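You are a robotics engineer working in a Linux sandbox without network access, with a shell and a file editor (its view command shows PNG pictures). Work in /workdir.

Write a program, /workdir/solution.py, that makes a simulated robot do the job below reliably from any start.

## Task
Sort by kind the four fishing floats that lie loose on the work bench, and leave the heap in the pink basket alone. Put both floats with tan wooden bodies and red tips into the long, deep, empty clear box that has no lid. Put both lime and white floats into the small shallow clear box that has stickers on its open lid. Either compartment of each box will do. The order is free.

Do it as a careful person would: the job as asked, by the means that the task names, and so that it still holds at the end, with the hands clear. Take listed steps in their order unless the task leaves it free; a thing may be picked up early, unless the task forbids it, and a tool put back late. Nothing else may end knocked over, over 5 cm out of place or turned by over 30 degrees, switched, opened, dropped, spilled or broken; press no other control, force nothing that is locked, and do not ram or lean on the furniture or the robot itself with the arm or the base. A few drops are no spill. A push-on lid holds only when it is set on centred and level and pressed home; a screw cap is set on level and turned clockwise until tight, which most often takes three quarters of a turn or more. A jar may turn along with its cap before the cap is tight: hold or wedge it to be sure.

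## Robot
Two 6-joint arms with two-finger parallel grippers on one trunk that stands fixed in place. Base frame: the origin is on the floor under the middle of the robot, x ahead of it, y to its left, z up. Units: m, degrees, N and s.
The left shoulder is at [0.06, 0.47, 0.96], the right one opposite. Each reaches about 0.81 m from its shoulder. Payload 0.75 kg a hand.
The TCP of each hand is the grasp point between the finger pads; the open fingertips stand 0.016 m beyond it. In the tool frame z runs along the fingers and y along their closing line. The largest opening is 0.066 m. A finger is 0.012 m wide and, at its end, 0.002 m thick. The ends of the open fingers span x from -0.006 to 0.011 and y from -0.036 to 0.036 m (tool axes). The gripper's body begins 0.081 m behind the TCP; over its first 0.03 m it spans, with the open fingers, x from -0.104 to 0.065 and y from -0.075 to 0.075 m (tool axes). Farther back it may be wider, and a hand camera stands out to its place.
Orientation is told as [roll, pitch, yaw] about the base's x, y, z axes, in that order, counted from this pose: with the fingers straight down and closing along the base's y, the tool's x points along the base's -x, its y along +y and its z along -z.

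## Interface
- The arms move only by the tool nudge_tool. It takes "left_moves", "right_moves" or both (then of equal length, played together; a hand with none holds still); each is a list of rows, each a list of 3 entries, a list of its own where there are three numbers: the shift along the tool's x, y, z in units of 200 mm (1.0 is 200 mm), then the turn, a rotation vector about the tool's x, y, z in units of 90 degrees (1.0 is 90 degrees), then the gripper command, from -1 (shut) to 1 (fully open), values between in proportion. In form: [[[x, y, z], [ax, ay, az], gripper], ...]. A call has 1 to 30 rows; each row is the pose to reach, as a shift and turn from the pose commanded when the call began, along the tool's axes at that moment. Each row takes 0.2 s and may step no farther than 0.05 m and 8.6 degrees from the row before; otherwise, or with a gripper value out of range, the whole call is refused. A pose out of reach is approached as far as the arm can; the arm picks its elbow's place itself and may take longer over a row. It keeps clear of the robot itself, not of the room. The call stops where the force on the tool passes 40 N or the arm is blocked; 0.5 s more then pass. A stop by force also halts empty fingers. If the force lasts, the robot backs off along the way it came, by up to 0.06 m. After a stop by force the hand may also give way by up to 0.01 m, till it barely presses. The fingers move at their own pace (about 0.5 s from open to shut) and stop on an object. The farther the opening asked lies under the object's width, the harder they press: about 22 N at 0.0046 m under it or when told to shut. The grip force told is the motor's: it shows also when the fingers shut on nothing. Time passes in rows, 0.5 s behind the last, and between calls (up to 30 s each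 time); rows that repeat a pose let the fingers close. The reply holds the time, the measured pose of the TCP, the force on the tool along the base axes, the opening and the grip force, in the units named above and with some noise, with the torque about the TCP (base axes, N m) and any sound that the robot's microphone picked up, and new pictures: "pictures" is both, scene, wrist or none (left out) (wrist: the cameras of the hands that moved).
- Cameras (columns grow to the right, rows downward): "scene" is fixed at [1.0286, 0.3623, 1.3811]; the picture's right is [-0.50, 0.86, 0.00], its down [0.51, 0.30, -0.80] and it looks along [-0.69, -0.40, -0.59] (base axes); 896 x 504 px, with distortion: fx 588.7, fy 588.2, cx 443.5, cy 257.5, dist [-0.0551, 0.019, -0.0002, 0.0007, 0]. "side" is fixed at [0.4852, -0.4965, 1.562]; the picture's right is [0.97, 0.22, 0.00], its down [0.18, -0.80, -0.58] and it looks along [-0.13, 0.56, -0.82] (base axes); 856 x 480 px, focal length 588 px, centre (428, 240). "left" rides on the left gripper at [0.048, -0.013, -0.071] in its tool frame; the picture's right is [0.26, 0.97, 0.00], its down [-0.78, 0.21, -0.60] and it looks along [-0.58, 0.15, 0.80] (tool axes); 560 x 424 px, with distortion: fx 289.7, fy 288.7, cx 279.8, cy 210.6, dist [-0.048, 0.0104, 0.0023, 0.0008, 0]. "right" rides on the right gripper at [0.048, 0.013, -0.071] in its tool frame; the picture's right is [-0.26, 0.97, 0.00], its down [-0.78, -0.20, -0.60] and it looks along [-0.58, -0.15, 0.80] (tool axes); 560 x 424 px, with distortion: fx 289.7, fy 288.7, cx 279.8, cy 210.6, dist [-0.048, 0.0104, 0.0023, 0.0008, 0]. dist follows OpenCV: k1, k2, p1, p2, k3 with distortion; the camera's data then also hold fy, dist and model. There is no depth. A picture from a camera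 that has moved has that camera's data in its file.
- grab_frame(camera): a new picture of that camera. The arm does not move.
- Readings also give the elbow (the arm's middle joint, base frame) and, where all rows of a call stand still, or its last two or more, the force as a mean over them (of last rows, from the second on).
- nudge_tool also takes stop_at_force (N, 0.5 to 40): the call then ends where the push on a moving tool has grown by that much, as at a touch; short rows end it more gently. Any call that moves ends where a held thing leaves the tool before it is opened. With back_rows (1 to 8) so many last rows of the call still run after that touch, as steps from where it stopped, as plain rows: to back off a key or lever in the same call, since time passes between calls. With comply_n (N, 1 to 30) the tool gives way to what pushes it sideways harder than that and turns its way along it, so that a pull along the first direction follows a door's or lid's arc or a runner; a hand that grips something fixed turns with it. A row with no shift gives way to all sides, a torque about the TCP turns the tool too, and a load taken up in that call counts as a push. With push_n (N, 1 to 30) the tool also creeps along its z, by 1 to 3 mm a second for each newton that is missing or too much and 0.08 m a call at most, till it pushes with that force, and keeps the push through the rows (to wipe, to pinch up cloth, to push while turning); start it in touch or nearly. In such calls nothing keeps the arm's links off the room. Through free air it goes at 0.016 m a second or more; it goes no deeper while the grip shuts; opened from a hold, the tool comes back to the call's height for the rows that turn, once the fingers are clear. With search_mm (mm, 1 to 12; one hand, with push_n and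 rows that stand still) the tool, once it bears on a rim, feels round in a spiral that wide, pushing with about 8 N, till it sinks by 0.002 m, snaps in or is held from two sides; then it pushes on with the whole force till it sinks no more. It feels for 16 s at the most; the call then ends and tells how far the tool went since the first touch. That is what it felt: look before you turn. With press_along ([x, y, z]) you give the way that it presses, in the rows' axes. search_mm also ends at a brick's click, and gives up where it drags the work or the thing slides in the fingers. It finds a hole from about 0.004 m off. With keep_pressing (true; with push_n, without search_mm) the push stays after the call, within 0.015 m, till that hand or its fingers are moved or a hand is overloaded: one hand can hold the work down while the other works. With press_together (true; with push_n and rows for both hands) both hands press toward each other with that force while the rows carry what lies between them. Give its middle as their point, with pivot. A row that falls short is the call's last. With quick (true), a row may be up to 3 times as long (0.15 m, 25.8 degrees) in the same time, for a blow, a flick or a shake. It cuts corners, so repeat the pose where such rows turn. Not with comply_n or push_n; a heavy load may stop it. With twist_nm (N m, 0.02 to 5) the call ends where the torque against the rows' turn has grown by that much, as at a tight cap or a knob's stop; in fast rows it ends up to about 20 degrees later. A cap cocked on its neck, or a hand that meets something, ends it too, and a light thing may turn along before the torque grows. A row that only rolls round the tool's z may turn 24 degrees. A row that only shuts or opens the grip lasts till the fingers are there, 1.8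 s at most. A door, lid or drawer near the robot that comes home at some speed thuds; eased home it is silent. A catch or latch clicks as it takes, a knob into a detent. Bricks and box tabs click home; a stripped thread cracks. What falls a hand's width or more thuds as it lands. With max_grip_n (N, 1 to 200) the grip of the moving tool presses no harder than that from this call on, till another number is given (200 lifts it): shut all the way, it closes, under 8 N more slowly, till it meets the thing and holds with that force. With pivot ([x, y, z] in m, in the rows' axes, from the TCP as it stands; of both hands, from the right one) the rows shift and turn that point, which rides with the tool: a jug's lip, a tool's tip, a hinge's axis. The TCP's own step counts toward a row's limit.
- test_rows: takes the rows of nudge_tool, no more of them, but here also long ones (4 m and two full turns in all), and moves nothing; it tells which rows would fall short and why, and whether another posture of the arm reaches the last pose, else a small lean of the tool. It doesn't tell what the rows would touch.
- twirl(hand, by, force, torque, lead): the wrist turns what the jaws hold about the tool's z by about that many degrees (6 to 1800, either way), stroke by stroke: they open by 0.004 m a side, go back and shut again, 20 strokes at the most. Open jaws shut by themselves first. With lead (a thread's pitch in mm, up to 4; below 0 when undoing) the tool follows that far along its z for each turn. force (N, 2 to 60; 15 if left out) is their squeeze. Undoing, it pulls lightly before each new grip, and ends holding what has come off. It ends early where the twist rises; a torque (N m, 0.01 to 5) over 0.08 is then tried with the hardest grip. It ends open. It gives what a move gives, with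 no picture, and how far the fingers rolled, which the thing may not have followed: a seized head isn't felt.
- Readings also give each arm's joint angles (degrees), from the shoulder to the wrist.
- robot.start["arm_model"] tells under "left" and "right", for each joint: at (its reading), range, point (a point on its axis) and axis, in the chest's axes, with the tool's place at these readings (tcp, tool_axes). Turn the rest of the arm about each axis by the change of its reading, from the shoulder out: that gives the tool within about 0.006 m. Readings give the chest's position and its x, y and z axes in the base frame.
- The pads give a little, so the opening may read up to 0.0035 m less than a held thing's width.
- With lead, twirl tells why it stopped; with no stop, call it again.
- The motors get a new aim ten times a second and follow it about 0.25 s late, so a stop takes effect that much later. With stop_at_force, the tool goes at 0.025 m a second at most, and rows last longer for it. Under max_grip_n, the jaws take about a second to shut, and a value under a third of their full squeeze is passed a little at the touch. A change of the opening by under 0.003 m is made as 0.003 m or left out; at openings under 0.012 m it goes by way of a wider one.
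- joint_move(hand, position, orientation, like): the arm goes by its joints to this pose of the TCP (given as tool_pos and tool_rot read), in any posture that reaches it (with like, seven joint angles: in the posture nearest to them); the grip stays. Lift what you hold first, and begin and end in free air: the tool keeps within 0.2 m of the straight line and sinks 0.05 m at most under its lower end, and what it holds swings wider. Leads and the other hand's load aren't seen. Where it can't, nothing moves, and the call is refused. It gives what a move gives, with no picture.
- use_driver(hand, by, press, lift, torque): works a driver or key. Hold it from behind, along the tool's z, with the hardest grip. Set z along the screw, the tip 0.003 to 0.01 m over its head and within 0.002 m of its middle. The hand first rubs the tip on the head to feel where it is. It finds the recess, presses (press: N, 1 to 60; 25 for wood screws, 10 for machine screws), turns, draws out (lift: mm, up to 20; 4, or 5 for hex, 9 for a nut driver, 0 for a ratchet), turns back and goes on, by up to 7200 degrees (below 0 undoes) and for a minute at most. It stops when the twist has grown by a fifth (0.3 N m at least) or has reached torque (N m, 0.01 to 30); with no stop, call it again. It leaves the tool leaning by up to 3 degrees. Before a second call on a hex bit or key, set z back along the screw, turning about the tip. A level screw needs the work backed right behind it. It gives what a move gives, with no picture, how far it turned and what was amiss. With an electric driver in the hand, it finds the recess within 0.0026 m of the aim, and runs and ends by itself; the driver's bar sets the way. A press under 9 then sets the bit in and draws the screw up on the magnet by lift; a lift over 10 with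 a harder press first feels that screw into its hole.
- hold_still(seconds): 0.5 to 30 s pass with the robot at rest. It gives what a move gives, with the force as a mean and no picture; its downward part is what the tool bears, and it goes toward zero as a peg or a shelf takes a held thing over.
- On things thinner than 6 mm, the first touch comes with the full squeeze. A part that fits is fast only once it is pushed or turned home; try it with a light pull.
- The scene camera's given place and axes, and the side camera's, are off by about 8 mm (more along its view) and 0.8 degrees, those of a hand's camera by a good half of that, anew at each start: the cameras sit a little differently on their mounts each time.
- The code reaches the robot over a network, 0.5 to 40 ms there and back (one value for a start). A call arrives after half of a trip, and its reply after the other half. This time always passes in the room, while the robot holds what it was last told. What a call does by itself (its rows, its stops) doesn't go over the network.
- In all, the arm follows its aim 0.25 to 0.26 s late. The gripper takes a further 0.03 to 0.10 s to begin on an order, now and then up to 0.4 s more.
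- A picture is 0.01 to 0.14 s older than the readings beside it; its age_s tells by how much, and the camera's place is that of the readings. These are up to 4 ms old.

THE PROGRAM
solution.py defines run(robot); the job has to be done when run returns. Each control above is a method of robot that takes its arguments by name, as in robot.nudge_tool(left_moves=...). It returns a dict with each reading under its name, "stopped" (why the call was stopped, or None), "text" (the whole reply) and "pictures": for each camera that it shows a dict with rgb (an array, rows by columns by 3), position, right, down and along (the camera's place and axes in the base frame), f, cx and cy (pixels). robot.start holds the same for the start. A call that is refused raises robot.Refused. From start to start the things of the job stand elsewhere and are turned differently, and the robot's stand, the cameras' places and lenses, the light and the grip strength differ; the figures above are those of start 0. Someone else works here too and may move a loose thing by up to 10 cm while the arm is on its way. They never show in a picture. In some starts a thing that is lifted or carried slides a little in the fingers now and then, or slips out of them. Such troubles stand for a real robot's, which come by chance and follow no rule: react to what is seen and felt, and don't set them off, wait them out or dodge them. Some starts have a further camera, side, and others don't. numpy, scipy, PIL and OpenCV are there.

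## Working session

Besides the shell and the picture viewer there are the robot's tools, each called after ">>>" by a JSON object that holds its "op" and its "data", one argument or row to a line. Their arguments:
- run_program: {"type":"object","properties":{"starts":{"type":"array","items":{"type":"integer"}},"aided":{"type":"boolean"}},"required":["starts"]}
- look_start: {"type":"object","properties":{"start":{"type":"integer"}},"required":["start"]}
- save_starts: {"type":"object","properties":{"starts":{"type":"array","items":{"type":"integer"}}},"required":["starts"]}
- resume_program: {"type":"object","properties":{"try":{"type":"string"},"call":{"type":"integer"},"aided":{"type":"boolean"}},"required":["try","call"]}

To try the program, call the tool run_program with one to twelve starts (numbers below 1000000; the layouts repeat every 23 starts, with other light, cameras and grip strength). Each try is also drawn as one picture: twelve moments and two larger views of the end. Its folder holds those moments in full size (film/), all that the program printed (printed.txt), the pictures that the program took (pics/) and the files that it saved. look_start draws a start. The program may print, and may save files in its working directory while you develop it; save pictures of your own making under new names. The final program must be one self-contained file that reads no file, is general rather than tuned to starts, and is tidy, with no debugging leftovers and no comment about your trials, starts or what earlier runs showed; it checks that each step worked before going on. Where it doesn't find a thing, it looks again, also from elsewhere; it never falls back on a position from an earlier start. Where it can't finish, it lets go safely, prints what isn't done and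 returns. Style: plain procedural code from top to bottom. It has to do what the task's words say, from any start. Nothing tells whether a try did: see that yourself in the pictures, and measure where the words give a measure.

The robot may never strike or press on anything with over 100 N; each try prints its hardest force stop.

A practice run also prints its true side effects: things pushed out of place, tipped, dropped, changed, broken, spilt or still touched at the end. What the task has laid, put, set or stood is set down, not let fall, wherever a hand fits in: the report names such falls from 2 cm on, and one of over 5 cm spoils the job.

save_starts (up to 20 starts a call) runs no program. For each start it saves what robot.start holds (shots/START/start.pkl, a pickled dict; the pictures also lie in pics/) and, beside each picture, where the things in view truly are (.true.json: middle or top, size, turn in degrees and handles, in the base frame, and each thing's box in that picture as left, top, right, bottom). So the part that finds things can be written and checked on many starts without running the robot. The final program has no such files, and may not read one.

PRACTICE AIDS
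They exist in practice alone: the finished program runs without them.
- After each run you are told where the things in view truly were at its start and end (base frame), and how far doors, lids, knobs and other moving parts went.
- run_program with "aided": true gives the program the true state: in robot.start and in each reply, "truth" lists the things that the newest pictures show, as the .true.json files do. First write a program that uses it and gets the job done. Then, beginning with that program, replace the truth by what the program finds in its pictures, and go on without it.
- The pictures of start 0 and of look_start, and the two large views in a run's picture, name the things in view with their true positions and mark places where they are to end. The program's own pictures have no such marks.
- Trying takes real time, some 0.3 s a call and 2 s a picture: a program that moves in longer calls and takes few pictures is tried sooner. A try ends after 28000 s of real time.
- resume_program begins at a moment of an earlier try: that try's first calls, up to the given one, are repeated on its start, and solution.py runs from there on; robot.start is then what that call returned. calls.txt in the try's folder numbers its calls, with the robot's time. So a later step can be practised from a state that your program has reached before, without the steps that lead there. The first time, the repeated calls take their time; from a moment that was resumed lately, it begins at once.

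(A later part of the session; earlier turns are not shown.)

```bash
cd /workdir && cat src/p5.py; cat src/debug.py; cat tr.sh
```

```text
# ------------------------------------------------------------------ looking

def take_shot(robot, world, name):
    return make_shot(world, name, robot.grab_frame(camera=name)["pictures"][name])


def digest(world, shot):
    """Bring the boxes and the calibration up to date from a shot, and note in it which boxes it bears out."""
    if shot["name"] in HANDS:
        mask_fingers(world, shot)
    for box in world["found"]:
        world["cov"][world["slot"][box], world["slot"][box]] += (0.006 * BOX_SPREAD) ** 2
    shot["boxes"] = [box for box in sorted(world["found"]) if observe_box(world, shot, box)]
    forget(world, "play", 0)
    return shot


def go_to_view(robot, world, hand, point, spin=0.0, ahead=0.11, distance=0.2):
    """Bring a hand's camera to where it sees a point on the bench past the fingers."""
    point = np.r_[point[:2], BENCH]
    axes = tool_axes(heading(point - shoulder(world, hand)) + spin)
    view = lean_to_reach(world, hand, (point - axes @ [-ahead, 0, distance], axes), point, 0.585)
    park(robot, world, other_hand(hand))
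    travel(robot, world, hand, raised(world, hand, view, TRAVEL_HEIGHT))


def shots_from_all_round(robot, world, hands):
    """Pictures by the hands of one part of the bench after another, each from two sides."""
    for spin in (0, 50 * DEG):
        for hand in hands:
            for point in LOOKOUTS[hand]:
                go_to_view(robot, world, hand, point, spin if hand == "right" else -spin)
                yield take_shot(robot, world, hand)


def fixed_shots(robot, world):
    for hand in HANDS:
        park(robot, world, hand)
    return [take_shot(robot, world, name) for name in world["fixed"]]


def nearest_hand(world, point):
    return min(HANDS, key=lambda hand: np.linalg.norm(point - shoulder(world, hand)))


def find_boxes(robot, world, shots):
    """Find the boxes that aren't known, in these shots or else with the hands' cameras."""
    def adopt(box, shots, least):
        traces = [(search_box(world, shot, box, WORK_AREA), shot) for shot in shots]
        trace, shot = max(traces, key=lambda pair: pair[0]["score"], default=({"score": 0}, None))
        if trace["score"] > least and is_whole_box(trace):
            absorb_box(world, shot, box, trace)
            forget(world, "play", 0)

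    for box in sorted(set(BOXES) - world["found"]):
        adopt(box, shots, 0.62)
    views = shots_from_all_round(robot, world, HANDS)
    while len(world["found"]) < len(BOXES):
        shot = next(views, None)
        if shot is None:
            raise Setback("a box can't be found")
        mask_fingers(world, shot)
        for box in sorted(set(BOXES) - world["found"]):
            adopt(box, [shot], 0.7)


def calibrate(robot, world, hand):
    """Find out how an arm and its camera truly stand, from three views of the box nearest to it."""
    box = min(BOXES, key=lambda name: np.linalg.norm(box_pose(world, name)[0] - shoulder(world, hand)))
    shots = []
    for spin, ahead, distance in ((0, 0.14, 0.23), (-50 * DEG, 0.10, 0.2), (50 * DEG, 0.10, 0.17)):
        go_to_view(robot, world, hand, box_pose(world, box)[0], spin, ahead, distance)
        shots.append(take_shot(robot, world, hand))
    if not calibrate_mount(world, shots):
        print("the", hand, "camera doesn't show its fingers clearly")
    if sum(box in digest(world, shot)["boxes"] for shot in shots) < 2:
        world["found"].remove(box)
        forget(world, hand, 0)
        raise Setback(f"the {hand} hand doesn't see the {box} box where it was expected")
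    world["calibrated"].add(hand)


def is_home(world, one):
    return box_holding(world, one["centre"]) == FLOATS[one["kind"]]["box"]


def note_floats(world, shot, area):
    """The floats that a shot shows in an area; they replace earlier sightings at the same places."""
    seen = see_floats(world, shot, area)
    world["floats"] = seen + [old for old in world["floats"]
                              if all(np.linalg.norm(old["centre"] - new["centre"]) > 0.018 for new in seen)]
    return seen


def count_in_box(robot, world, kind, wanted):
    """How many floats of a kind lie in their box; while they are too few, it looks from up to three sides."""
    box, most = FLOATS[kind]["box"], 0
    hand = nearest_hand(world, box_pose(world, box)[0])
    for spin in (0, 60 * DEG, -60 * DEG):
        go_to_view(robot, world, hand, box_pose(world, box)[0], spin, 0.09, 0.2)
        shot = digest(world, take_shot(robot, world, hand))
        seen = note_floats(world, shot, around(box_pose(world, box)[0], 0.2))
        if box in shot["boxes"]:
            most = max(most, sum(one["kind"] == kind and is_home(world, one) for one in seen))
        if most >= wanted:
            break
    world["sorted"][kind] = most
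    return most


def find_strays(robot, world):
    """The floats that aren't in their boxes yet; none only when all have been counted there."""
    shots = fixed_shots(robot, world)
    find_boxes(robot, world, shots)
    for hand in HANDS:
        if hand not in world["calibrated"]:
            calibrate(robot, world, hand)
    seen = distinct([one for shot in shots for one in see_floats(world, digest(world, shot), WORK_AREA)], 0.016)
    seen = [one for one in seen if all(np.linalg.norm(one["centre"] - at) > 0.015 for at in world["phantoms"])]
    world["floats"] = distinct(seen + [one for one in world["floats"] if is_home(world, one)], 0.016)
    if all(is_home(world, one) for one in world["floats"]):
        if min(count_in_box(robot, world, kind, FLOATS_OF_A_KIND) for kind in FLOATS) >= FLOATS_OF_A_KIND:
            return []
    views = shots_from_all_round(robot, world, HANDS)
    while all(is_home(world, one) for one in world["floats"]):
        shot = next(views, None)
        if shot is None:
            raise Setback("a float can't be found")
        note_floats(world, digest(world, shot), WORK_AREA)
    return [one for one in world["floats"] if not is_home(world, one)]


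# ------------------------------------------------------------------ moving one float

def look_for(robot, world, hand, target, radius):
    """A float as the hand's camera sees it now, within a radius of where it was; None if it is gone."""
    world["floats"] = [one for one in world["floats"] if one is not target]
    seen = note_floats(world, digest(world, take_shot(robot, world, hand)), around(target["centre"], radius + 0.03))
    seen = [one for one in seen if one["kind"] == target["kind"] and not is_home(world, one)]
    found = min(seen, key=lambda one: np.linalg.norm(one["centre"] - target["centre"]), default=None)
    if found is None or np.linalg.norm(found["centre"] - target["centre"]) > radius:
        return None
    world["floats"] = [one for one in world["floats"] if one is not found]
    return found


def has_moved(one, earlier):
    return np.linalg.norm(one["centre"] - earlier["centre"]) > 0.012 or abs(wrap(one["yaw"] - earlier["yaw"])) > 15 * DEG


def above(pose, height):
    return pose[0] + UP * height, pose[1]


def close_in(robot, world, target):
    """Bring the open fingers to just over a float, looking on the way; gives the grasp and the release."""
    world["floats"] = [one for one in world["floats"] if one is not target]
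    for _ in range(4):
        grasp, release = plan_transfer(world, target)
        if grasp["cost"] + release["cost"] > 2 * TOO_AWKWARD:
            raise Setback(f"no hand fits at the {target['kind']} float or at its box")
        hand, axes, planned = grasp["hand"], grasp["pose"][1], target
        view = lean_to_reach(world, hand, (target["centre"] - axes @ [-0.04, 0, 0.14], axes), target["centre"], 0.59)
        park(robot, world, other_hand(hand))
        travel(robot, world, hand, raised(world, hand, view, TRAVEL_HEIGHT))
        target = look_for(robot, world, hand, planned, 0.13)
        if target is None:
            world["phantoms"].append(planned["centre"])
            raise Setback(f"the {planned['kind']} float isn't where it was")
        if has_moved(target, planned):
            continue
        grasp = plan_grasp(world, hand, target, grasp["flip"], grasp["choice"])
        world["arm"][hand]["opening"] = grasp["opening"]
        travel(robot, world, hand, above(grasp["pose"], 0.038))
        target = look_for(robot, world, hand, target, 0.02)
        if target is None or has_moved(target, planned):
            raise Setback(f"the {planned['kind']} float has moved")
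        grasp = plan_grasp(world, hand, target, grasp["flip"], grasp["choice"])
        if grasp["cost"] < TOO_AWKWARD:
            return dict(grasp, origin=target["centre"]), release
    raise Setback(f"the {target['kind']} float keeps moving")


def pinch(robot, world, grasp):
    """Set the fingertips lightly on the bench beside the float, shut them and lift it."""
    hand, pose = grasp["hand"], grasp["pose"]
    arm = world["arm"][hand]
    arm["opening"] = grasp["opening"]
    follow(robot, world, hand, [above(pose, 0.024), above(pose, 0.015)])
    if lower(robot, world, hand, above(pose, -0.008)) > 0.008 + 0.0065:
        raise Setback("the fingers have landed on something")
    set_fingers(robot, world, hand, 0)
    if not 0.007 < world["reading"][hand + "_width"] < 0.016:
        set_fingers(robot, world, hand, grasp["opening"])
        raise Setback("the fingers have missed the float")
    arm["held"] = dict(grasp["held"], origin=grasp["origin"])
    follow(robot, world, hand, [above(pose, 0.03)])
    check_hold(robot, world, hand)


def check_hold(robot, world, hand):
    """Make sure that the float is still in the fingers and see how it lies there; gives the shot."""
    arm = world["arm"][hand]
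    if not is_holding(world, hand):
        raise Setback("the float has slipped out")
    shot = take_shot(robot, world, hand)
    arm["held"] = see_held_float(world, shot, arm["held"]) or arm["held"]
    return shot


def confirm_box(robot, world, hand, box):
    """Make sure where a box stands, when the camera of the hand that holds a float over it can't tell."""
    for name in world["fixed"]:
        if box in digest(world, take_shot(robot, world, name))["boxes"]:
            return
    for spin in (0, 50 * DEG):
        go_to_view(robot, world, hand, box_pose(world, box)[0], spin, ahead=0.0, distance=0.16)
        if box in digest(world, check_hold(robot, world, hand))["boxes"]:
            return
    raise Setback(f"the {box} box isn't where it was")


def set_down(robot, world, hand, release):
    """Carry the held float to its box or spot, check the place from close by, lower it and let go."""
    arm, box = world["arm"][hand], release["box"]
    release = plan_release(world, hand, arm["held"], box, release["spot"], release["choice"])
    for _ in range(3):
        height = carry_height(world, hand, release["pose"], arm["held"])
        travel(robot, world, hand, raised(world, hand, release["pose"], height), height)
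        if box not in digest(world, check_hold(robot, world, hand))["boxes"] + [None]:
            confirm_box(robot, world, hand, box)
        planned, release = release, plan_release(world, hand, arm["held"], box, release["spot"], release["choice"])
        if release["cost"] > planned["cost"] + 3:
            release = min(release, plan_release(world, hand, arm["held"], box, release["spot"]), key=lambda p: p["cost"])
        if release["cost"] > 2 * TOO_AWKWARD:
            raise Setback("the hand doesn't fit where the float is to go")
        if np.linalg.norm((release["pose"][0] - true_pose(world, hand)[0])[:2]) < 0.015:
            break
    height = max(height, carry_height(world, hand, release["pose"], arm["held"]))
    top = raised(world, hand, release["pose"], height)
    travel(robot, world, hand, above(top, -0.008), height)
    if lower(robot, world, hand, release["pose"]) + release["fall"] > 0.024:
        raise Setback("the hand is held up on the way down")
    if not is_holding(world, hand):
        raise Setback("the float has slipped out")
    set_fingers(robot, world, hand, LETTING_GO)
    arm["held"] = None
    withdraw(robot, world, hand)


def withdraw(robot, world, hand):
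    """Lift a hand straight up out of the things, and open it if it is empty."""
    here = true_pose(world, hand)
    if here[0][2] < TRAVEL_HEIGHT - 0.005:
        follow(robot, world, hand, [raised(world, hand, here, TRAVEL_HEIGHT)])
    if not is_holding(world, hand) and world["arm"][hand]["opening"] < FULL_OPENING:
        world["arm"][hand]["held"] = None
        set_fingers(robot, world, hand, FULL_OPENING)


def move_float(robot, world, target):
    """Bring a float to its box, or to where the other hand can take it on, and see that it has arrived."""
    kind = target["kind"]
    grasp, release = close_in(robot, world, target)
    hand, box = grasp["hand"], release["box"]
    pinch(robot, world, grasp)
    set_down(robot, world, hand, release)
    if box:
        wanted = min(world["sorted"][kind] + 1, FLOATS_OF_A_KIND)
        if count_in_box(robot, world, kind, wanted) < wanted:
            raise Setback(f"the {kind} float isn't to be seen in the {box} box")
    else:
        go_to_view(robot, world, hand, release["spot"])
        seen = note_floats(world, digest(world, take_shot(robot, world, hand)), around(release["spot"], 0.06))
        if not any(one["kind"] == kind for one in seen):
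            raise Setback(f"the {kind} float isn't where it was laid down")
    print(f"a {kind} float is set down", f"in the {box} box" if box else "for the other hand")


def free_hands(robot, world):
    """After a setback: lay a float that is still held back where it came from, and lift the hands clear."""
    for hand in HANDS:
        held = world["arm"][hand]["held"]
        if held and is_holding(world, hand):
            box = box_holding(world, held["origin"])
            set_down(robot, world, hand, plan_release(world, hand, held, box, held["origin"]))
        withdraw(robot, world, hand)


# ------------------------------------------------------------------ the job

def run(robot):
    world = new_world(robot.start)
    for hand in HANDS:
        take_over(robot, world, hand)
    setbacks, done = 0, False
    for _ in range(ROUNDS):
        try:
            free_hands(robot, world)
            strays = find_strays(robot, world)
            done = not strays
            if done:
                break
            move_float(robot, world, strays[setbacks % len(strays)])
        except (Setback, robot.Refused) as setback:
            print("setback:", setback)
            setbacks += 1
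    for _ in range(3):
        try:
            free_hands(robot, world)
            for hand in HANDS:
                park(robot, world, hand)
            break
        except (Setback, robot.Refused) as setback:
            print("setback:", setback)
    if done:
        print("done: both wooden floats lie in the deep box and both lime floats in the shallow box")
        return
    for kind, count in world["sorted"].items():
        if count < FLOATS_OF_A_KIND:
            print(f"not done: {FLOATS_OF_A_KIND - count} of the {kind} floats not seen in the {FLOATS[kind]['box']} box")


# ================================================================== DEBUG ONLY
import pickle as _pk, time as _tm, traceback as _tb
_HIDE = "@HIDE@".split(",")
_LOG, _TXT = [], []
_G = {}
def _say(*a):
    _TXT.append("[%3d %5.1f] " % (_G.get("n", 0), _G.get("t", 0)) + " ".join(str(x) for x in a))
_print = print
def print(*a):
    _say("PRINT", *a); _print("[%d]" % _G.get("n", 0), *a)
def _slim(r):
    d = {k: v for k, v in r.items() if k not in ("pictures",)}
    d["pictures"] = {k: dict(p, rgb=cv2.imencode(".jpg", p["rgb"], [1, 97, cv2.IMWRITE_JPEG_SAMPLING_FACTOR, cv2.IMWRITE_JPEG_SAMPLING_FACTOR_444])[1]) for k, p in (r.get("pictures") or {}).items()}
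    return d
class _Robot:
    def __init__(s, r):
        s.r = r; s.Refused = r.Refused
        s.start = dict(r.start, pictures={k: v for k, v in r.start["pictures"].items() if k not in _HIDE})
        _LOG.append(("start", None, _slim(r.start), None)); s.truth(r.start)
    def truth(s, r):
        for t in r.get("truth") or []:
            if "float" in t["name"] or t["name"].endswith("box"):
                key = (t["name"], tuple(t["centre"]))
                if key not in _G.setdefault("tr", set()):
                    _G["tr"].add(key); _say("   TRUTH", t["name"], t["centre"], t["yaw"], t["tilt"])
    def __getattr__(s, name):
        def call(**kw):
            try:
                r = getattr(s.r, name)(**kw)
            except s.r.Refused as e:
                _say("REFUSED", name, e); raise
            _G["n"] = _G.get("n", 0) + 1; _G["t"] = r.get("t", _G.get("t", 0))
            w = _G.get("w")
            _LOG.append((name, kw, _slim(r), w and dict(x=w["x"].copy(), cov=w["cov"].astype(np.float64) if name == "grab_frame" else None, found=set(w["found"]), calibrated=set(w["calibrated"]), held={h: a["held"] for h, a in w["arm"].items()})))
            if r.get("stopped"): _say("STOPPED", r["stopped"])
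            for line in r["text"].split("\n"):
                if "sound" in line or "heard" in line: _say("SOUND", line)
            s.truth(r)
            return r
        return call
def _mm(v): return np.round(np.asarray(v) * 1000, 1)
def _wrap(name, show):
    f = globals()[name]
    def g(*a, **k):
        t0 = _tm.process_time()
        r = f(*a, **k)
        s = show(r, *a, **k)
        if s is not None: _say(name, s, "(%.1fs)" % (_tm.process_time() - t0))
        return r
    globals()[name] = g
def _nw(r, *a): _G["w"] = r
_wrap("new_world", _nw)
def _fl(f): return f and "%s %s %.0f L%.2f S%.1f" % (f["kind"], _mm(f["centre"]), f["yaw"] / DEG, f["likeness"], f["strength"])
def _drive(r, robot, w, h, aims):
    e = true_pose(w, h)[0] - pose_at(w, h, aims[-1])[0]
    return "%s n%d at %s err %s dq %s F %s w %.4f" % (h, len(aims), _mm(true_pose(w, h)[0]).round(), _mm(e), np.round((read_joints(w, h) - aims[-1]) / DEG, 1), w["reading"][h + "_contact_force"], w["reading"][h + "_width"])
_wrap("drive", _drive)
_wrap("set_fingers", lambda r, robot, w, h, o: "%s %.3f -> %.4f %.1fN z %.1f" % (h, o, w["reading"][h + "_width"], w["reading"][h + "_grasp_force"], true_pose(w, h)[0][2] * 1000))
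_wrap("lower", lambda r, *a: "short %.1f" % (r * 1000))
_wrap("see_floats", lambda r, w, s, a: s["name"] + " " + " | ".join(_fl(f) for f in r))
_wrap("see_held_float", lambda r, w, s, h: "%s -> %s" % ((_mm(h["centre"]), h["axis"].round(2)), r and (_mm(r["centre"]), r["axis"].round(2), round(r["likeness"], 2))))
_wrap("match_known_box", lambda r, w, s, b: "%s %s %d/%d x%d %.2f" % (s["name"], b, r["count"], r["expected"], r["crossed"], r["score"]))
_wrap("search_box", lambda r, w, s, b, a: "%s %s %d/%d %.2f %s" % (s["name"], b, r["count"], r["expected"], r["score"], np.round(r.get("pose", np.zeros(3)) / [.001, .001, DEG])))
def _ab(r, w, s, b, t):
    return "%s%s %s play %s" % (b, " NEW" if "pose" in t else "", np.round(w["x"][w["slot"][b]] / [.001, .001, DEG], 1), np.round(w["x"][w["slot"]["play"]] / np.r_[[.001] * 3, [DEG] * 3], 1))
_wrap("absorb_box", _ab)
def _arm(w, h): return np.round(w["x"][w["slot"][h]] / np.r_[[DEG] * 6, [.001] * 6, [DEG] * 3], 1)
_wrap("calibrate", lambda r, robot, w, h: "%s %s" % (h, _arm(w, h)))
_wrap("calibrate_mount", lambda r, w, s: "%s %s" % (r, _arm(w, s[0]["name"])[9:]))
def _gs(g): return "%s g %.1f %s" % (g["hand"], g["cost"], np.round(g["choice"] / [DEG, DEG, DEG, .001]))
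def _rs(r): return "r %.1f %s %s fall %.0f" % (r["cost"], r["box"] or r["spot"].round(3), np.round(r["choice"] / [DEG, DEG, DEG, .001, .001, .001]), r["fall"] * 1000)
_wrap("plan_transfer", lambda r, *a: _gs(r[0]) + " " + _rs(r[1]))
_wrap("plan_grasp", lambda r, w, h, t, f, near=None: None if near is None else _gs(r))
_wrap("plan_release", lambda r, w, h, held, b, spot=None, near=None: None if near is None else _rs(r))
_wrap("carry_height", lambda r, *a: "%.3f" % r)
_run = run
def run(robot):
    np.set_printoptions(suppress=True, linewidth=200)
    try:
        _run(_Robot(robot))
    except BaseException:
        _say(_tb.format_exc()); _print(_tb.format_exc()[-700:])
    finally:
        w = _G.get("w")
        if w:
            for h in w["arm"]: _say(h, _arm(w, h))
        _say("cpu %.0f" % _tm.process_time())
        open("trace.txt", "w").write("\n".join(_TXT) + "\n")
        _pk.dump(_LOG, open("log.pkl", "wb"))
#!/bin/bash
# tr.sh RUNDIR [from to]
grep -v "match_known\|absorb_box\|search_box" /workdir/runs/$1*/trace.txt | sed 's/ dq \[[^]]*\]//; s/ ([0-9.]*s)$//; s/  */ /g' | awk -F'[][ ]+' -v a=${2:-0} -v b=${3:-9999} '($2>=a && $2<=b) || $2==""' | cut -c1-170
```

```bash
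cd /workdir && cat src/p2.py
```

```text
# ------------------------------------------------------------------ cameras

def project(camera, points):
    local = (points - camera["position"]) @ camera["axes"]
    depth = np.maximum(local[..., 2], 1e-3)
    x, y = np.clip(local[..., 0] / depth, -1.6, 1.6), np.clip(local[..., 1] / depth, -1.6, 1.6)
    k1, k2, p1, p2, k3 = camera["dist"]
    r2 = x * x + y * y
    radial = 1 + r2 * (k1 + r2 * (k2 + r2 * k3))
    bent = np.stack([x * radial + 2 * p1 * x * y + p2 * (r2 + 2 * x * x),
                     y * radial + p1 * (r2 + 2 * y * y) + 2 * p2 * x * y], -1)
    return bent * camera["focal"] + camera["centre"]


def sample(image, pixels, outside=0.0):
    """The image's values at any array of pixel positions."""
    flat = pixels.reshape(-1, 2).astype(np.float32)
    padded = np.vstack([flat, np.zeros((-len(flat) % 1024, 2), np.float32)]).reshape(-1, 1024, 2)
    values = cv2.remap(image, padded, None, cv2.INTER_LINEAR, borderValue=(outside,) * 4)
    return values.reshape((-1,) + image.shape[2:])[:len(flat)].reshape(pixels.shape[:-1] + image.shape[2:])


def displaced(camera, change):
    """A camera shifted by change[:3] and turned about itself by change[3:]."""
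    return dict(camera, position=camera["position"] + change[:3], axes=turn_by(change[3:]) @ camera["axes"])


def seen_from(camera, origin, axes):
    """A camera expressed in another frame."""
    return dict(camera, position=(camera["position"] - origin) @ axes, axes=axes.T @ camera["axes"])


def make_shot(world, name, picture):
    """A picture with its camera as told: in the base frame if fixed, in the tool frame if on a hand."""
    rgb = picture["rgb"].astype(np.float32)
    told = Rotation.from_matrix(np.array([picture["right"], picture["down"], picture["along"]]).T)
    camera = {
        "position": np.array(picture["position"], float),
        "axes": told.as_matrix(),
        "focal": np.array([picture["f"], picture.get("fy", picture["f"])]),
        "centre": np.array([picture["cx"], picture["cy"]]),
        "dist": np.array(picture.get("dist", np.zeros(5)), float),
    }
    shot = {
        "name": name,
        "camera": camera,
        "grey": cv2.GaussianBlur(rgb.mean(2), (0, 0), 0.6),
        "chroma": np.dstack([rgb[..., 1] - rgb[..., 2], rgb[..., 0] - rgb[..., 1]]),
        "clear": np.ones(rgb.shape[:2], np.float32),
    }
    if name in HANDS:
        shot["camera"] = seen_from(camera, *read_pose(world["reading"], name))
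        shot["joints"] = read_joints(world, name)
        shot["opening"] = world["reading"][name + "_width"]
    return shot


def mounted_camera(world, shot, x):
    """A shot's camera, corrected for how it sits on its mount."""
    return displaced(shot["camera"], x[world["slot"][shot["name"]][-6:]])


def camera_of(world, shot, x=None):
    """A shot's camera in the base frame, with all corrections."""
    x = world["x"] if x is None else x
    camera = mounted_camera(world, shot, x)
    if shot["name"] in HANDS:
        tcp, axes = pose_at(world, shot["name"], shot["joints"], x)
        camera = dict(camera, position=tcp + axes @ camera["position"], axes=axes @ camera["axes"])
    return displaced(camera, x[world["slot"]["play"]])


def mask_fingers(world, shot):
    """Mark what the hand's own fingers hide in its picture."""
    camera = mounted_camera(world, shot, world["x"])
    for section in (np.linspace(0.016, -0.02, 5), np.linspace(-0.02, -0.037, 4), np.linspace(-0.037, -0.08, 12)):
        for finger in finger_points(shot["opening"], section):
            local = (finger - camera["position"]) @ camera["axes"]
            local = local[local[:, 2] > 0.004]
            pixels = local[:, :2] / local[:, 2:] * camera["focal"] + camera["centre"]
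            cv2.fillConvexPoly(shot["clear"], cv2.convexHull(pixels.astype(np.int32)), 0)


def plan_view(camera, area, height, cell):
    """A level grid over an area, and the pixels that show it."""
    xs, ys = np.arange(area[0], area[1], cell), np.arange(area[2], area[3], cell)
    grid = np.stack(np.broadcast_arrays(xs[None, :], ys[:, None], height), -1)
    return grid, project(camera, grid)


def around(point, radius):
    return point[0] - radius, point[0] + radius, point[1] - radius, point[1] + radius


# ------------------------------------------------------------------ fitting outlines to pictures

def cut_up(lines, length, widths=0.0):
    """An outline: lines cut into short pieces, as their middles, their spans from end to end and their widths."""
    pieces = []
    for (a, b), width in zip(np.array(lines, float), np.broadcast_to(widths, len(lines))):
        count = max(1, round(np.linalg.norm(b - a) / length))
        pieces += [(a + (b - a) * (k + 0.5) / count, (b - a) / count, width) for k in range(count)]
    return [np.array(part) for part in zip(*pieces)]


def rim_outline(box):
    """The top edges of a box's walls, divider and lid; at the hinge two of them run together."""
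    x, y = BOXES[box]["half"] - WALL / 2
    z, divider, lid, corner = BOXES[box]["height"], BOXES[box]["divider"], BOXES[box]["lid"], 0.005
    sides = [-y, y + WALL, lid[1] - WALL / 2] if lid else [-y, y]
    lines = [((corner - x, side, z), (x - corner, side, z)) for side in sides]
    lines += [((end, y0 + corner, z), (end, y1 - corner, z)) for y0, y1 in zip(sides, sides[1:]) for end in (-x, x)]
    lines += [((divider, corner - y, z - 0.001), (divider, y - corner, z - 0.001))]
    return cut_up(lines, 0.011, [2 * WALL if lid and k == 1 else WALL for k in range(len(lines))])


def finger_outline(opening):
    """The fingers' edges in their hand's picture, running so that the finger is always on one side."""
    lines = []
    for side in (-1, 1):
        corners = ((FINGER_OUTLINE + [0, opening / 2, 0]) * [1, side, 1])[::side]
        lines += [(a + 0.07 * (b - a), b - 0.07 * (b - a)) for a, b in zip(corners, corners[1:])]
    return cut_up(lines, 0.004)


def ridge_strength(middle, one_side, other_side):
    """How clearly, from 0 to 1, a line stands out bright from both its sides."""
    least = np.log((middle + 25) / (np.maximum(one_side, other_side) + 25))
    most = np.log((middle + 25) / (np.minimum(one_side, other_side) + 25))
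    edge = np.tanh(np.maximum(most + 2 * np.minimum(least, 0), 0) / 0.15) * (least > -0.02)
    return np.nan_to_num(0.75 * np.tanh(np.maximum(least, 0) / 0.07) + 0.25 * edge) * (middle > 70)


def cross_cuts(shot, camera, outline, reach):
    """Across each piece of an outline, how much the picture looks like a rim or, without width, a finger's edge.

    Gives the pieces' pixels, their normals, the step in pixels between samples, and the strengths.
    """
    middles, spans, widths = outline
    pixels = project(camera, middles)
    along = project(camera, middles + spans / 2) - project(camera, middles - spans / 2)
    normals = unit(along[:, ::-1] * [-1, 1])
    distance = np.linalg.norm(middles - camera["position"], axis=1)
    step = np.maximum(0.5, 0.275 * widths * camera["focal"][0] / distance) if widths.any() else widths + 0.6
    half = int(min(200, np.max(reach / step))) + 10
    across = (np.arange(-half, half + 1) * step[:, None])[:, :, None, None] * normals[:, None, None]
    spots = pixels[:, None, None] + across + np.linspace(-0.4, 0.4, 5)[:, None] * along[:, None, None]
    grey = sample(shot["grey"], spots, np.nan).mean(2)
    before, after = grey[:, :-8], grey[:, 8:]
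    if widths.any():
        strength = ridge_strength(grey[:, 4:-4], before, after)
    else:
        rise = np.maximum(grey[:, 2:-6] - grey[:, 6:-2], 0) / np.maximum(np.maximum(before, after), 40)
        strength = np.nan_to_num(np.tanh(rise / 0.35) * np.clip((110 - np.minimum(before, after)) / 30, 0, 1))
    return pixels, normals, step, strength


def align_outline(world, shot, camera, outline, cov):
    """The camera, within covariance cov of the given one, in which an outline fits the picture best."""
    rng, information = world["rng"], np.linalg.inv(cov)
    change, left_over = np.zeros(6), cov
    height, width = shot["grey"].shape
    for blurs in ((9, 6, 4, 3, 2, 1.2, 0.6), (3, 2, 1.2, 0.6), (2, 1.2, 0.6)):
        now = displaced(camera, change)
        pixels = project(now, outline[0])
        near = (pixels > -30).all(1) & (pixels < [width + 30, height + 30]).all(1)
        if near.sum() < 6:
            break
        pieces = [part[near] for part in outline]
        middles, normals = pieces[0], cross_cuts(shot, now, pieces, 0)[1]
        jacobian = slopes(lambda d: (project(displaced(now, d), middles) * normals).sum(1), np.zeros(6), range(6))[1]
        reach = 3 * np.sqrt(((jacobian @ left_over) * jacobian).sum(1))
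        _, _, step, strength = cross_cuts(shot, now, pieces, reach)
        jacobian /= step[:, None]
        stiffness, half = jacobian.T @ jacobian / len(middles), strength.shape[1] // 2
        tries = rng.multivariate_normal(np.zeros(6), left_over, 8000, method="cholesky")
        for blur in np.repeat(blurs, 2):
            soft = gaussian_filter1d(maximum_filter1d(strength, 2 * int(blur) + 1, axis=1), max(0.7, 0.7 * blur), axis=1)
            soft[:, [0, -1]] = 0
            index = np.clip(np.rint(tries @ jacobian.T).astype(int) + half, 0, 2 * half)
            total = tries + change
            score = soft[np.arange(len(middles)), index].sum(1) - ((total @ information) * total).sum(1) / 2
            best = tries[np.argsort(-score)[:70]]
            jitter = np.linalg.inv(4 * information + stiffness * 4 / blur ** 2)
            tries = np.vstack([best, np.repeat(best, 20, 0) + rng.multivariate_normal(np.zeros(6), jitter, 1400, method="cholesky")])
        change = change + best[0]
        left_over = np.linalg.inv(2 * information + stiffness / 4)
    return displaced(camera, change)


def trace_outline(shot, camera, outline):
    """The places where the picture bears out an aligned outline, and how much of it should show."""
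    in_view = sample(shot["clear"], project(camera, outline[0])) > 0.99
    trace = {"expected": int(in_view.sum()), "count": 0, "score": 0.0, "crossed": 0}
    if not in_view.any():
        return trace
    middles, spans, widths = (part[in_view] for part in outline)
    pixels, normals, step, strength = cross_cuts(shot, camera, (middles, spans, widths), 0)
    strength = strength[:, 2:-2]
    peak = strength.max(1)
    weight = np.maximum(strength - peak[:, None] / 2, 0)
    offset = weight @ np.arange(-4, 5) / (weight.sum(1) + 1e-9)
    good = (peak > 0.3) & (np.abs(offset) < 3)
    lengthwise = np.abs(unit(spans)[:, 0]) > 0.7
    trace.update(count=int(good.sum()), score=float(peak[good].sum()),
                 crossed=int(min((good & lengthwise).sum(), (good & ~lengthwise).sum())),
                 middles=middles[good], normals=normals[good], noise=2 * step[good],
                 pixels=(pixels + normals * (offset * step)[:, None])[good])
    return trace


def trace_misfit(trace, camera):
    return ((project(camera, trace["middles"]) - trace["pixels"]) * trace["normals"]).sum(1) / trace["noise"]


def calibrate_mount(world, shots):
    """Find how a hand's camera sits from the open fingers, which stand out in the mean of its pictures."""
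    hand = shots[0]["name"]
    shot = dict(shots[0], grey=np.mean([s["grey"] for s in shots], 0))
    outline = finger_outline(shot["opening"])
    camera = align_outline(world, shot, shot["camera"], outline, np.diag(MOUNT_SPREAD ** 2))
    trace = trace_outline(shot, camera, outline)
    if trace["count"] < 0.7 * len(outline[0]):
        return False
    absorb(world, lambda x: trace_misfit(trace, mounted_camera(world, shot, x)), [hand])
    return True


# ------------------------------------------------------------------ finding the boxes

def box_camera(world, shot, box, x=None):
    return seen_from(camera_of(world, shot, x), *box_pose(world, box, x))


def camera_in(camera, pose):
    """A camera in the frame of a box that stands at pose (x, y, yaw)."""
    return seen_from(camera, np.r_[pose[:2], BENCH], turn_by(UP * pose[2]))


def sticker_strength(shot, camera):
    """How clearly, from 0 to 3, the stickers show on the lid; the camera is in the box's frame."""
    ring = level(np.arange(8) * np.pi / 4 + 0.4) * [0.022, 0.014, 0]
    inner = sample(shot["grey"], project(camera, STICKERS[:, None] + 0.22 * ring), np.nan).mean(1)
    outer = np.median(sample(shot["grey"], project(camera, STICKERS[:, None] + ring), np.nan), 1)
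    return float(np.nan_to_num(np.tanh(np.maximum(np.log((inner + 25) / (outer + 25)), 0) / 0.1)).sum())


def haze_strength(shot, camera, box):
    """How much paler, from -1 to 1, a box's silhouette is inside than outside."""
    (x, y), height, lid = (BOXES[box][key] for key in ("half", "height", "lid"))
    corners = [(a, b, c) for a in (-x, x) for b in (-y, y) for c in (0, height)]
    corners += [(a, lid[1], height) for a in (-x, x)] if lid else []
    hull = cv2.convexHull(project(camera, np.array(corners)).astype(np.float32))[:, 0]
    millimetre = camera["focal"][0] / np.linalg.norm(camera["position"]) / 1000
    middles, spans, _ = cut_up(list(zip(hull, np.roll(hull, -1, 0))), 10 * millimetre)
    steps = np.array([4, 6, 8])[:, None, None] * millimetre * unit(spans[:, ::-1] * [1, -1])
    inner, outer = (sample(shot["grey"], middles + side * steps, np.nan).mean(0) for side in (-1, 1))
    paler = np.tanh(np.log((inner + 25) / (outer + 25)) / 0.12) * sample(shot["clear"], middles)
    return float(np.nan_to_num(paler).mean())


def extra_score(shot, camera, box):
    """What speaks for a box besides its rim."""
    return 30 * haze_strength(shot, camera, box) + (3 * sticker_strength(shot, camera) if BOXES[box]["lid"] else 0)


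def match_box(world, shot, box, camera, cov):
    """Align a box's rim near where the camera, given in the box's frame, would show it."""
    camera = align_outline(world, shot, camera, rim_outline(box), cov)
    trace = trace_outline(shot, camera, rim_outline(box))
    trace["score"] = (trace["score"] + extra_score(shot, camera, box)) / (len(rim_outline(box)[0]) + 30)
    return dict(trace, camera=camera)


def match_known_box(world, shot, box):
    """Trace a box where it is expected, searching as widely as the estimates leave open."""
    camera = box_camera(world, shot, box)

    def change(x):
        other = box_camera(world, shot, box, x)
        return np.r_[other["position"], turn_of(other["axes"] @ camera["axes"].T)]

    slots = np.concatenate([world["slot"][name] for name in (shot["name"], box, "play")])
    jacobian = slopes(change, world["x"], slots)[1]
    return match_box(world, shot, box, camera, 2 * jacobian @ world["cov"][np.ix_(slots, slots)] @ jacobian.T)


def box_guesses(shot, camera, box, area):
    """The few poses (x, y, yaw) in an area at which the most of a box's rim lies on bright lines."""
    cell, bins = 0.0015, 12
    margin = 0.15
    wide = (area[0] - margin, area[1] + margin, area[2] - margin, area[3] + margin)
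    grid, pixels = plan_view(camera, wide, BENCH + BOXES[box]["height"], cell)
    grain = cell * camera["focal"][0] / max(camera["position"][2] - BENCH, 0.05)
    top = sample(cv2.GaussianBlur(shot["grey"], (0, 0), 0.25 * grain), pixels)
    clear = cv2.erode(sample(shot["clear"], pixels), np.ones((5, 5)))
    ridges = []
    for direction in level(np.arange(bins) * np.pi / bins)[:, :2]:
        def strip(shift):
            spots = 8 + np.linspace(-3.5, 3.5, 15)[:, None] * direction + shift * direction[::-1] * [-1, 1]
            kernel = np.prod(np.maximum(1 - np.abs(np.dstack(np.meshgrid(range(17), range(17)))[:, :, None] - spots), 0), 3)
            return cv2.filter2D(top, -1, kernel.mean(2))
        ridge = ridge_strength(strip(0), strip(-2.4), strip(2.4)) * clear
        ridges.append(cv2.GaussianBlur(cv2.dilate(ridge.astype(np.float32), np.ones((4, 4))), (0, 0), 1)[::2, ::2].copy())
    middles, spans, _ = rim_outline(box)
    rim = round(margin / cell / 2)
    rows, columns = ridges[0].shape[0] - 2 * rim, ridges[0].shape[1] - 2 * rim
    guesses = []
    for yaw in np.arange(0, 360 if BOXES[box]["lid"] else 180, 3) * DEG:
        cells = np.rint(middles @ turn_by(UP * yaw).T / (2 * cell)).astype(int) + rim
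        kinds = np.rint((heading(spans) + yaw) / np.pi * bins).astype(int) % bins
        score = np.zeros((rows, columns), np.float32)
        for (i, j, _), k in zip(cells, kinds):
            score += ridges[k][j:j + rows, i:i + columns]
        peaks = np.argwhere((score == cv2.dilate(score, np.ones((15, 15)))) & (score > 0.5 * score.max()))
        for j, i in sorted(peaks, key=lambda peak: -score[tuple(peak)])[:4]:
            guesses.append((score[j, i], np.r_[grid[2 * (j + rim), 2 * (i + rim), :2], yaw]))
    guesses = [(score + extra_score(shot, camera_in(camera, pose), box), pose)
               for score, pose in sorted(guesses, key=lambda guess: -guess[0])[:120]]
    chosen = []
    for _, pose in sorted(guesses, key=lambda guess: -guess[0]):
        if all(np.hypot(*(pose - other)[:2]) > 0.02 or abs(np.sin(pose[2] - other[2])) > 0.1 for other in chosen):
            chosen.append(pose)
    return chosen[:4]


def search_box(world, shot, box, area):
    """The best trace of a box anywhere in an area, with the box's pose."""
    camera = camera_of(world, shot)
    tilt = 3.5 * DEG if shot["name"] in set(HANDS) - world["calibrated"] else 0.0
    best = {"score": 0.0, "count": 0, "expected": 0}
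    for pose in box_guesses(shot, camera, box, area):
        local = camera_in(camera, pose)
        swings = np.c_[np.cross(np.eye(3), local["position"]), np.eye(3)] * np.c_[[tilt, tilt, 2 * DEG]]
        cov = np.diag(np.r_[0.003, 0.003, 0.005, [0.25 * DEG] * 3] ** 2) + swings.T @ swings
        trace = match_box(world, shot, box, local, cov)
        axes = camera["axes"] @ trace["camera"]["axes"].T
        trace["pose"] = np.r_[(camera["position"] - axes @ trace["camera"]["position"])[:2], heading(axes[:, 0])]
        best = max(best, trace, key=lambda t: t["score"])
    return best


def is_whole_box(trace):
    """Whether a trace is good enough to tell by itself where a box stands."""
    return trace["score"] > 0.55 and bears_out(trace)


def bears_out(trace):
    """Whether a trace confirms a box at the place where it was expected."""
    return trace["count"] >= max(10, 0.6 * trace["expected"]) and trace["crossed"] >= 2


def absorb_box(world, shot, box, trace):
    if "pose" in trace:
        forget(world, box, trace["pose"])
        world["found"].add(box)
    absorb(world, lambda x: trace_misfit(trace, box_camera(world, shot, box, x)), [shot["name"], box, "play"])


def observe_box(world, shot, box):
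    """Update a box from a shot, looking around for it if it isn't plainly in its place."""
    trace = match_known_box(world, shot, box)
    if trace["expected"] < 15:
        return False
    if trace["count"] < 0.85 * trace["expected"]:
        other = search_box(world, shot, box, around(box_pose(world, box)[0], 0.16))
        if is_whole_box(other) and other["score"] > trace["score"] + 0.08:
            trace = other
    if not bears_out(trace):
        return False
    absorb_box(world, shot, box, trace)
    return True


# ------------------------------------------------------------------ finding the floats

def float_pattern(kind):
    """Spots on and beside a float: along, across and toward the viewer (m), and their chroma."""
    shape = FLOATS[kind]
    spots, colours = [], []
    for at in np.arange(shape["at"][0] - 5, shape["at"][-1] + 5, 2.0):
        on = shape["at"][0] < at < shape["at"][-1]
        radius = np.interp(at, shape["at"], shape["radius"]) if on else 0.0
        colour = CHROMA[next(name for end, name in shape["bands"] if at < end)] if on else (0, 0)
        for share in (-0.72, 0, 0.72) if radius > 2.5 else (0,):
            spots.append((at, share * radius, np.sqrt(1 - share ** 2) * radius))
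            colours.append(colour)
        for gap in (1.8, 4.5):
            spots += [(at, radius + gap, 0), (at, -radius - gap, 0)]
            colours += [(0, 0), (0, 0)]
    return np.array(spots) / 1000, np.array(colours, np.float32)


def float_likeness(shot, camera, kind, centres, directions):
    """For each pose tried, how well a float's colours correlate with the picture, and how strong they are."""
    spots, colours = float_pattern(kind)
    across = unit(np.cross(camera["position"] - centres, directions))
    frames = np.stack([directions, across, np.cross(directions, across)], 1)
    pixels = project(camera, centres[:, None] + spots @ frames)
    weight = (sample(shot["clear"], pixels) > 0.99)[..., None].astype(np.float32)
    count = weight.sum(1, keepdims=True) + 1e-6
    seen = sample(shot["chroma"], pixels)
    seen = (seen - (seen * weight).sum(1, keepdims=True) / count) * weight
    wanted = (colours - (colours * weight).sum(1, keepdims=True) / count) * weight
    product, power = (seen * wanted).sum((1, 2)), (wanted ** 2).sum((1, 2)) + 1e-6
    shown = power / ((colours - colours.mean(0)) ** 2).sum()
    likeness = product / np.sqrt(power * ((seen ** 2).sum((1, 2)) + 1e-6))
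    return likeness * np.minimum(1, 0.4 + shown) * (0.9 + 0.1 * np.minimum(shown, 1)), product / power


def refine(world, score, tries, spread, rounds, strains=6, brood=15, shrink=0.65):
    """Random search: the best tries (rows of parameters) are each bred with ever smaller changes."""
    scores = score(tries)
    order = np.argsort(-scores)[:strains]
    tries, scores = tries[order], scores[order]
    for k in range(rounds):
        young = tries[:, None] + world["rng"].normal(size=(len(tries), brood, len(spread))) * spread * shrink ** k
        marks = score(young.reshape(-1, len(spread))).reshape(len(tries), brood)
        better = marks.max(1) > scores
        tries[better] = young[np.arange(len(tries)), marks.argmax(1)][better]
        scores = np.maximum(scores, marks.max(1))
    order = np.argsort(-scores)
    return tries[order], scores[order]


def fit_lying_float(world, shot, camera, kind, spot):
    """The float of a kind that best explains a patch of colour at spot, lying level at its height."""
    def likeness(tries):
        centres = np.c_[tries[:, :2], np.full(len(tries), spot[2])]
        return float_likeness(shot, camera, kind, centres, level(tries[:, 2]))

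    yaws, shifts = (v.ravel() for v in np.meshgrid(np.arange(0, 360, 20) * DEG, [-0.007, -0.002, 0.003, 0.009]))
    tries = np.c_[spot[:2] + shifts[:, None] * level(yaws)[:, :2], yaws]
    rough = likeness(tries)[0].max()
    if rough < 0.4:
        return {"likeness": rough}
    tries, scores = refine(world, lambda t: likeness(t)[0], tries, np.array([0.002, 0.002, 8 * DEG]), 7, 3, 30)
    best, score = tries[0], float(scores[0])
    return {"kind": kind, "centre": np.r_[best[:2], spot[2]], "yaw": best[2], "likeness": score,
            "strength": float(likeness(best[None])[1][0])}


def see_floats(world, shot, area):
    """The floats that a shot shows in an area, on the bench or on the floor of a box."""
    camera = camera_of(world, shot)
    grid, pixels = plan_view(camera, area, BENCH + FLOAT_RADIUS, 0.002)
    colour = sample(shot["chroma"], pixels).sum(2) * sample(shot["clear"], pixels)
    patch = cv2.GaussianBlur(colour, (0, 0), 1.5) - cv2.GaussianBlur(colour, (0, 0), 6)
    peaks = np.argwhere((patch == maximum_filter(patch, 9)) & (patch > 10))
    floats = []
    for j, i in sorted(peaks, key=lambda peak: -patch[tuple(peak)])[:40]:
        if any(np.linalg.norm(grid[j, i] - f["centre"]) < 0.01 for f in floats):
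            continue
        best = max((fit_lying_float(world, shot, camera, kind, grid[j, i]) for kind in FLOATS),
                   key=lambda f: f["likeness"])
        if best["likeness"] > 0.72 and best["strength"] > 0.12:
            sight = best["centre"] - camera["position"]
            if box_holding(world, best["centre"] + sight * BOX_FLOOR / sight[2]):
                best["centre"] = best["centre"] + sight * BOX_FLOOR / sight[2]
            best["blur"] = sight @ sight / abs(sight[2]) / camera["focal"][0] / best["likeness"] ** 4
            floats.append(best)
    return distinct(floats, 0.011)


def distinct(floats, apart):
    """The floats, without second and less sharp sightings of the same one."""
    kept = []
    for one in sorted(floats, key=lambda f: f["blur"]):
        if all(np.linalg.norm(one["centre"] - other["centre"]) > apart for other in kept):
            kept.append(one)
    return kept


def see_held_float(world, shot, held):
    """How the float lies in the fingers now, in the tool frame; None if the picture doesn't tell."""
    camera = mounted_camera(world, shot, world["x"])
    unmasked = dict(shot, clear=np.ones_like(shot["clear"]))

    def poses(tries):
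        centres = np.c_[tries[:, 0], np.zeros(len(tries)), tries[:, 1]]
        return centres, unit(np.c_[np.cos(tries[:, 2]), tries[:, 3], np.sin(tries[:, 2])])

    def score(tries):
        strain = (((tries - expected) / [0.02, 0.008, 20 * DEG, 0.4]) ** 2).sum(1)
        return float_likeness(unmasked, camera, held["kind"], *poses(tries))[0] - 0.05 * strain

    expected = np.array([held["centre"][0], held["centre"][2], np.arctan2(held["axis"][2], held["axis"][0]), 0])
    spread = np.array([0.005, 0.002, 15 * DEG, 0.05])
    tries, scores = refine(world, score, expected + world["rng"].normal(size=(400, 4)) * spread, spread / 2, 7, 4, 30)
    centres, directions = poses(tries)
    return dict(held, centre=centres[0], axis=directions[0], likeness=scores[0]) if scores[0] > 0.6 else None
```

```bash
cd /workdir && cat t22.py lg.py rp.py hv.py; ls runs
```

```text
import sys,glob,os,numpy as np,lg,pickle
import sol as S
from sol import DEG
np.set_printoptions(suppress=True,linewidth=220,precision=1)
for d in sorted(glob.glob('runs/00[89]_*')):
    L=lg.log(os.path.basename(d)+'/'); w=S.new_world(L[0][2]); rows={'left':[],'right':[]}
    for n,(name,kw,r,_) in enumerate(L):
        if name!='nudge_tool': continue
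        h='left' if 'left_moves' in kw else 'right'
        th=r[h+'_joint angles'][3]; F=np.linalg.norm(r[h+'_contact_force'])
        rows[h].append((th,F))
        if r['stopped']: print('   stop',n,'elbow',th,'F',r[h+'_contact_force'],'prev',prev,len(kw[h+'_moves']),r['stopped'][:17])
        prev=(th,r[h+'_contact_force'])
    for h in S.HANDS:
        a=np.array(rows[h]); print(d[5:],h,'min elbow %.0f'%a[:,0].min(),[ (lo,round(a[(a[:,0]>=lo)&(a[:,0]<lo+5),1].max())) for lo in range(15,65,5) if ((a[:,0]>=lo)&(a[:,0]<lo+5)).any()])
import pickle,numpy as np,cv2,glob,sys
def log(run):
    return pickle.load(open(glob.glob(f'/workdir/runs/{run}*/log.pkl')[0],'rb'))
def sheet(ims,cols,name,q=88):
    ims=list(ims)
    h=max(i.shape[0] for i in ims); w=max(i.shape[1] for i in ims)
    ims=[cv2.copyMakeBorder(i,0,h-i.shape[0],0,w-i.shape[1],0) for i in ims]
    while len(ims)%cols: ims.append(np.zeros_like(ims[0]))
    cv2.imwrite(name,np.vstack([np.hstack(ims[j:j+cols]) for j in range(0,len(ims),cols)]),[1,q])
from scipy.spatial.transform import Rotation as Rot
R0=np.diag([-1.,1.,-1.])
def pose(h,r):
    return np.array(r[h+'_tool_pos']),Rot.from_euler('xyz',r[h+'_tool_rot'],degrees=True).as_matrix()@R0
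def proj(p,X):
    A=np.array([p['right'],p['down'],p['along']]); c=(np.asarray(X)-p['position'])@A.T
    x=c[...,0]/c[...,2]; y=c[...,1]/c[...,2]
    k1,k2,p1,p2,k3=p.get('dist',np.zeros(5)); r2=x*x+y*y; s=1+r2*(k1+r2*(k2+r2*k3))
    return np.stack([p['f']*(x*s+2*p1*x*y+p2*(r2+2*x*x))+p['cx'],p.get('fy',p['f'])*(y*s+p1*(r2+2*y*y)+2*p2*x*y)+p['cy']],-1)
import sys,cv2,numpy as np,functools
from lg import sheet
import lg
import sol as S
from sol import DEG
np.set_printoptions(suppress=True,linewidth=220,precision=2)
@functools.lru_cache(3)
def log(run): return lg.log(run)
def at(run,n,name=None):
    L=log(run); w=S.new_world(L[0][2])
    for k in range(n+1):
        if 'left_tool_pos' in L[k][2]: w['reading']=L[k][2]
    s=L[n][3]
    if s and len(s['x'])==len(w['x']):
        w['x']=s['x'].copy(); w['found']=set(s['found']); w['calibrated']=set(s['calibrated'])
        if s['cov'] is not None: w['cov']=s['cov'].copy()
    w['held']=s and s['held']
    ps=L[n][2]['pictures']; name=name or list(ps)[0]
    p=dict(ps[name],rgb=cv2.imdecode(ps[name]['rgb'],1))
    shot=S.make_shot(w,name,p)
    if name in S.HANDS: S.mask_fingers(w,shot)
    return w,shot,p['rgb'][...,::-1].copy()
def truth(run,n):
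    T={}
    L=log(run)
    return L[n][2].get('truth') or []
def dots(im,px,col,z=1,r=2):
    for p in px:
        if np.isfinite(p).all() and abs(p).max()<5000: cv2.circle(im,tuple(np.rint((p+.5)*z-.5).astype(int).tolist()),r,col,-1)
def draw_trace(im,tr,box,z=1):
    dots(im,S.project(tr['camera'],S.rim_outline(box)[0]),(0,0,255),z)
    if tr['count']: dots(im,tr['pixels'],(0,200,0),z)
if __name__=='__main__':
    ims=[]
    for n in map(int,sys.argv[3:]):
        w,shot,im=at(sys.argv[1],n); box=sys.argv[2]
        tr=S.match_known_box(w,shot,box); z=1.5
        im=cv2.resize(im,None,fx=z,fy=z)
        dots(im,S.project(S.box_camera(w,shot,box),S.rim_outline(box)[0]),(255,0,0),z,1)
        draw_trace(im,tr,box,z); cv2.putText(im,f"{n} {tr['count']}/{tr['expected']}",(5,20),0,.6,(0,0,0),2); ims.append(im[:420])
    sheet(ims,2,'v.jpg')
import sys,cv2,numpy as np
from lg import log,sheet
L=log(sys.argv[1]); ims=[]
for n in map(int,sys.argv[2:]):
    for k,p in L[n][2]['pictures'].items():
        im=cv2.imdecode(p['rgb'],1)[...,::-1].copy(); cv2.putText(im,f'{n} {k}',(5,20),0,.6,(0,255,255),2); ims.append(im)
sheet(ims,min(3,len(ims)),'v.jpg')
003_start0
004_start0
005_start0
006_start0
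007_start0
008_start1
008_start2
008_start3
009_start10
009_start11
009_start4
009_start5
009_start6
009_start7
009_start8
009_start9
```

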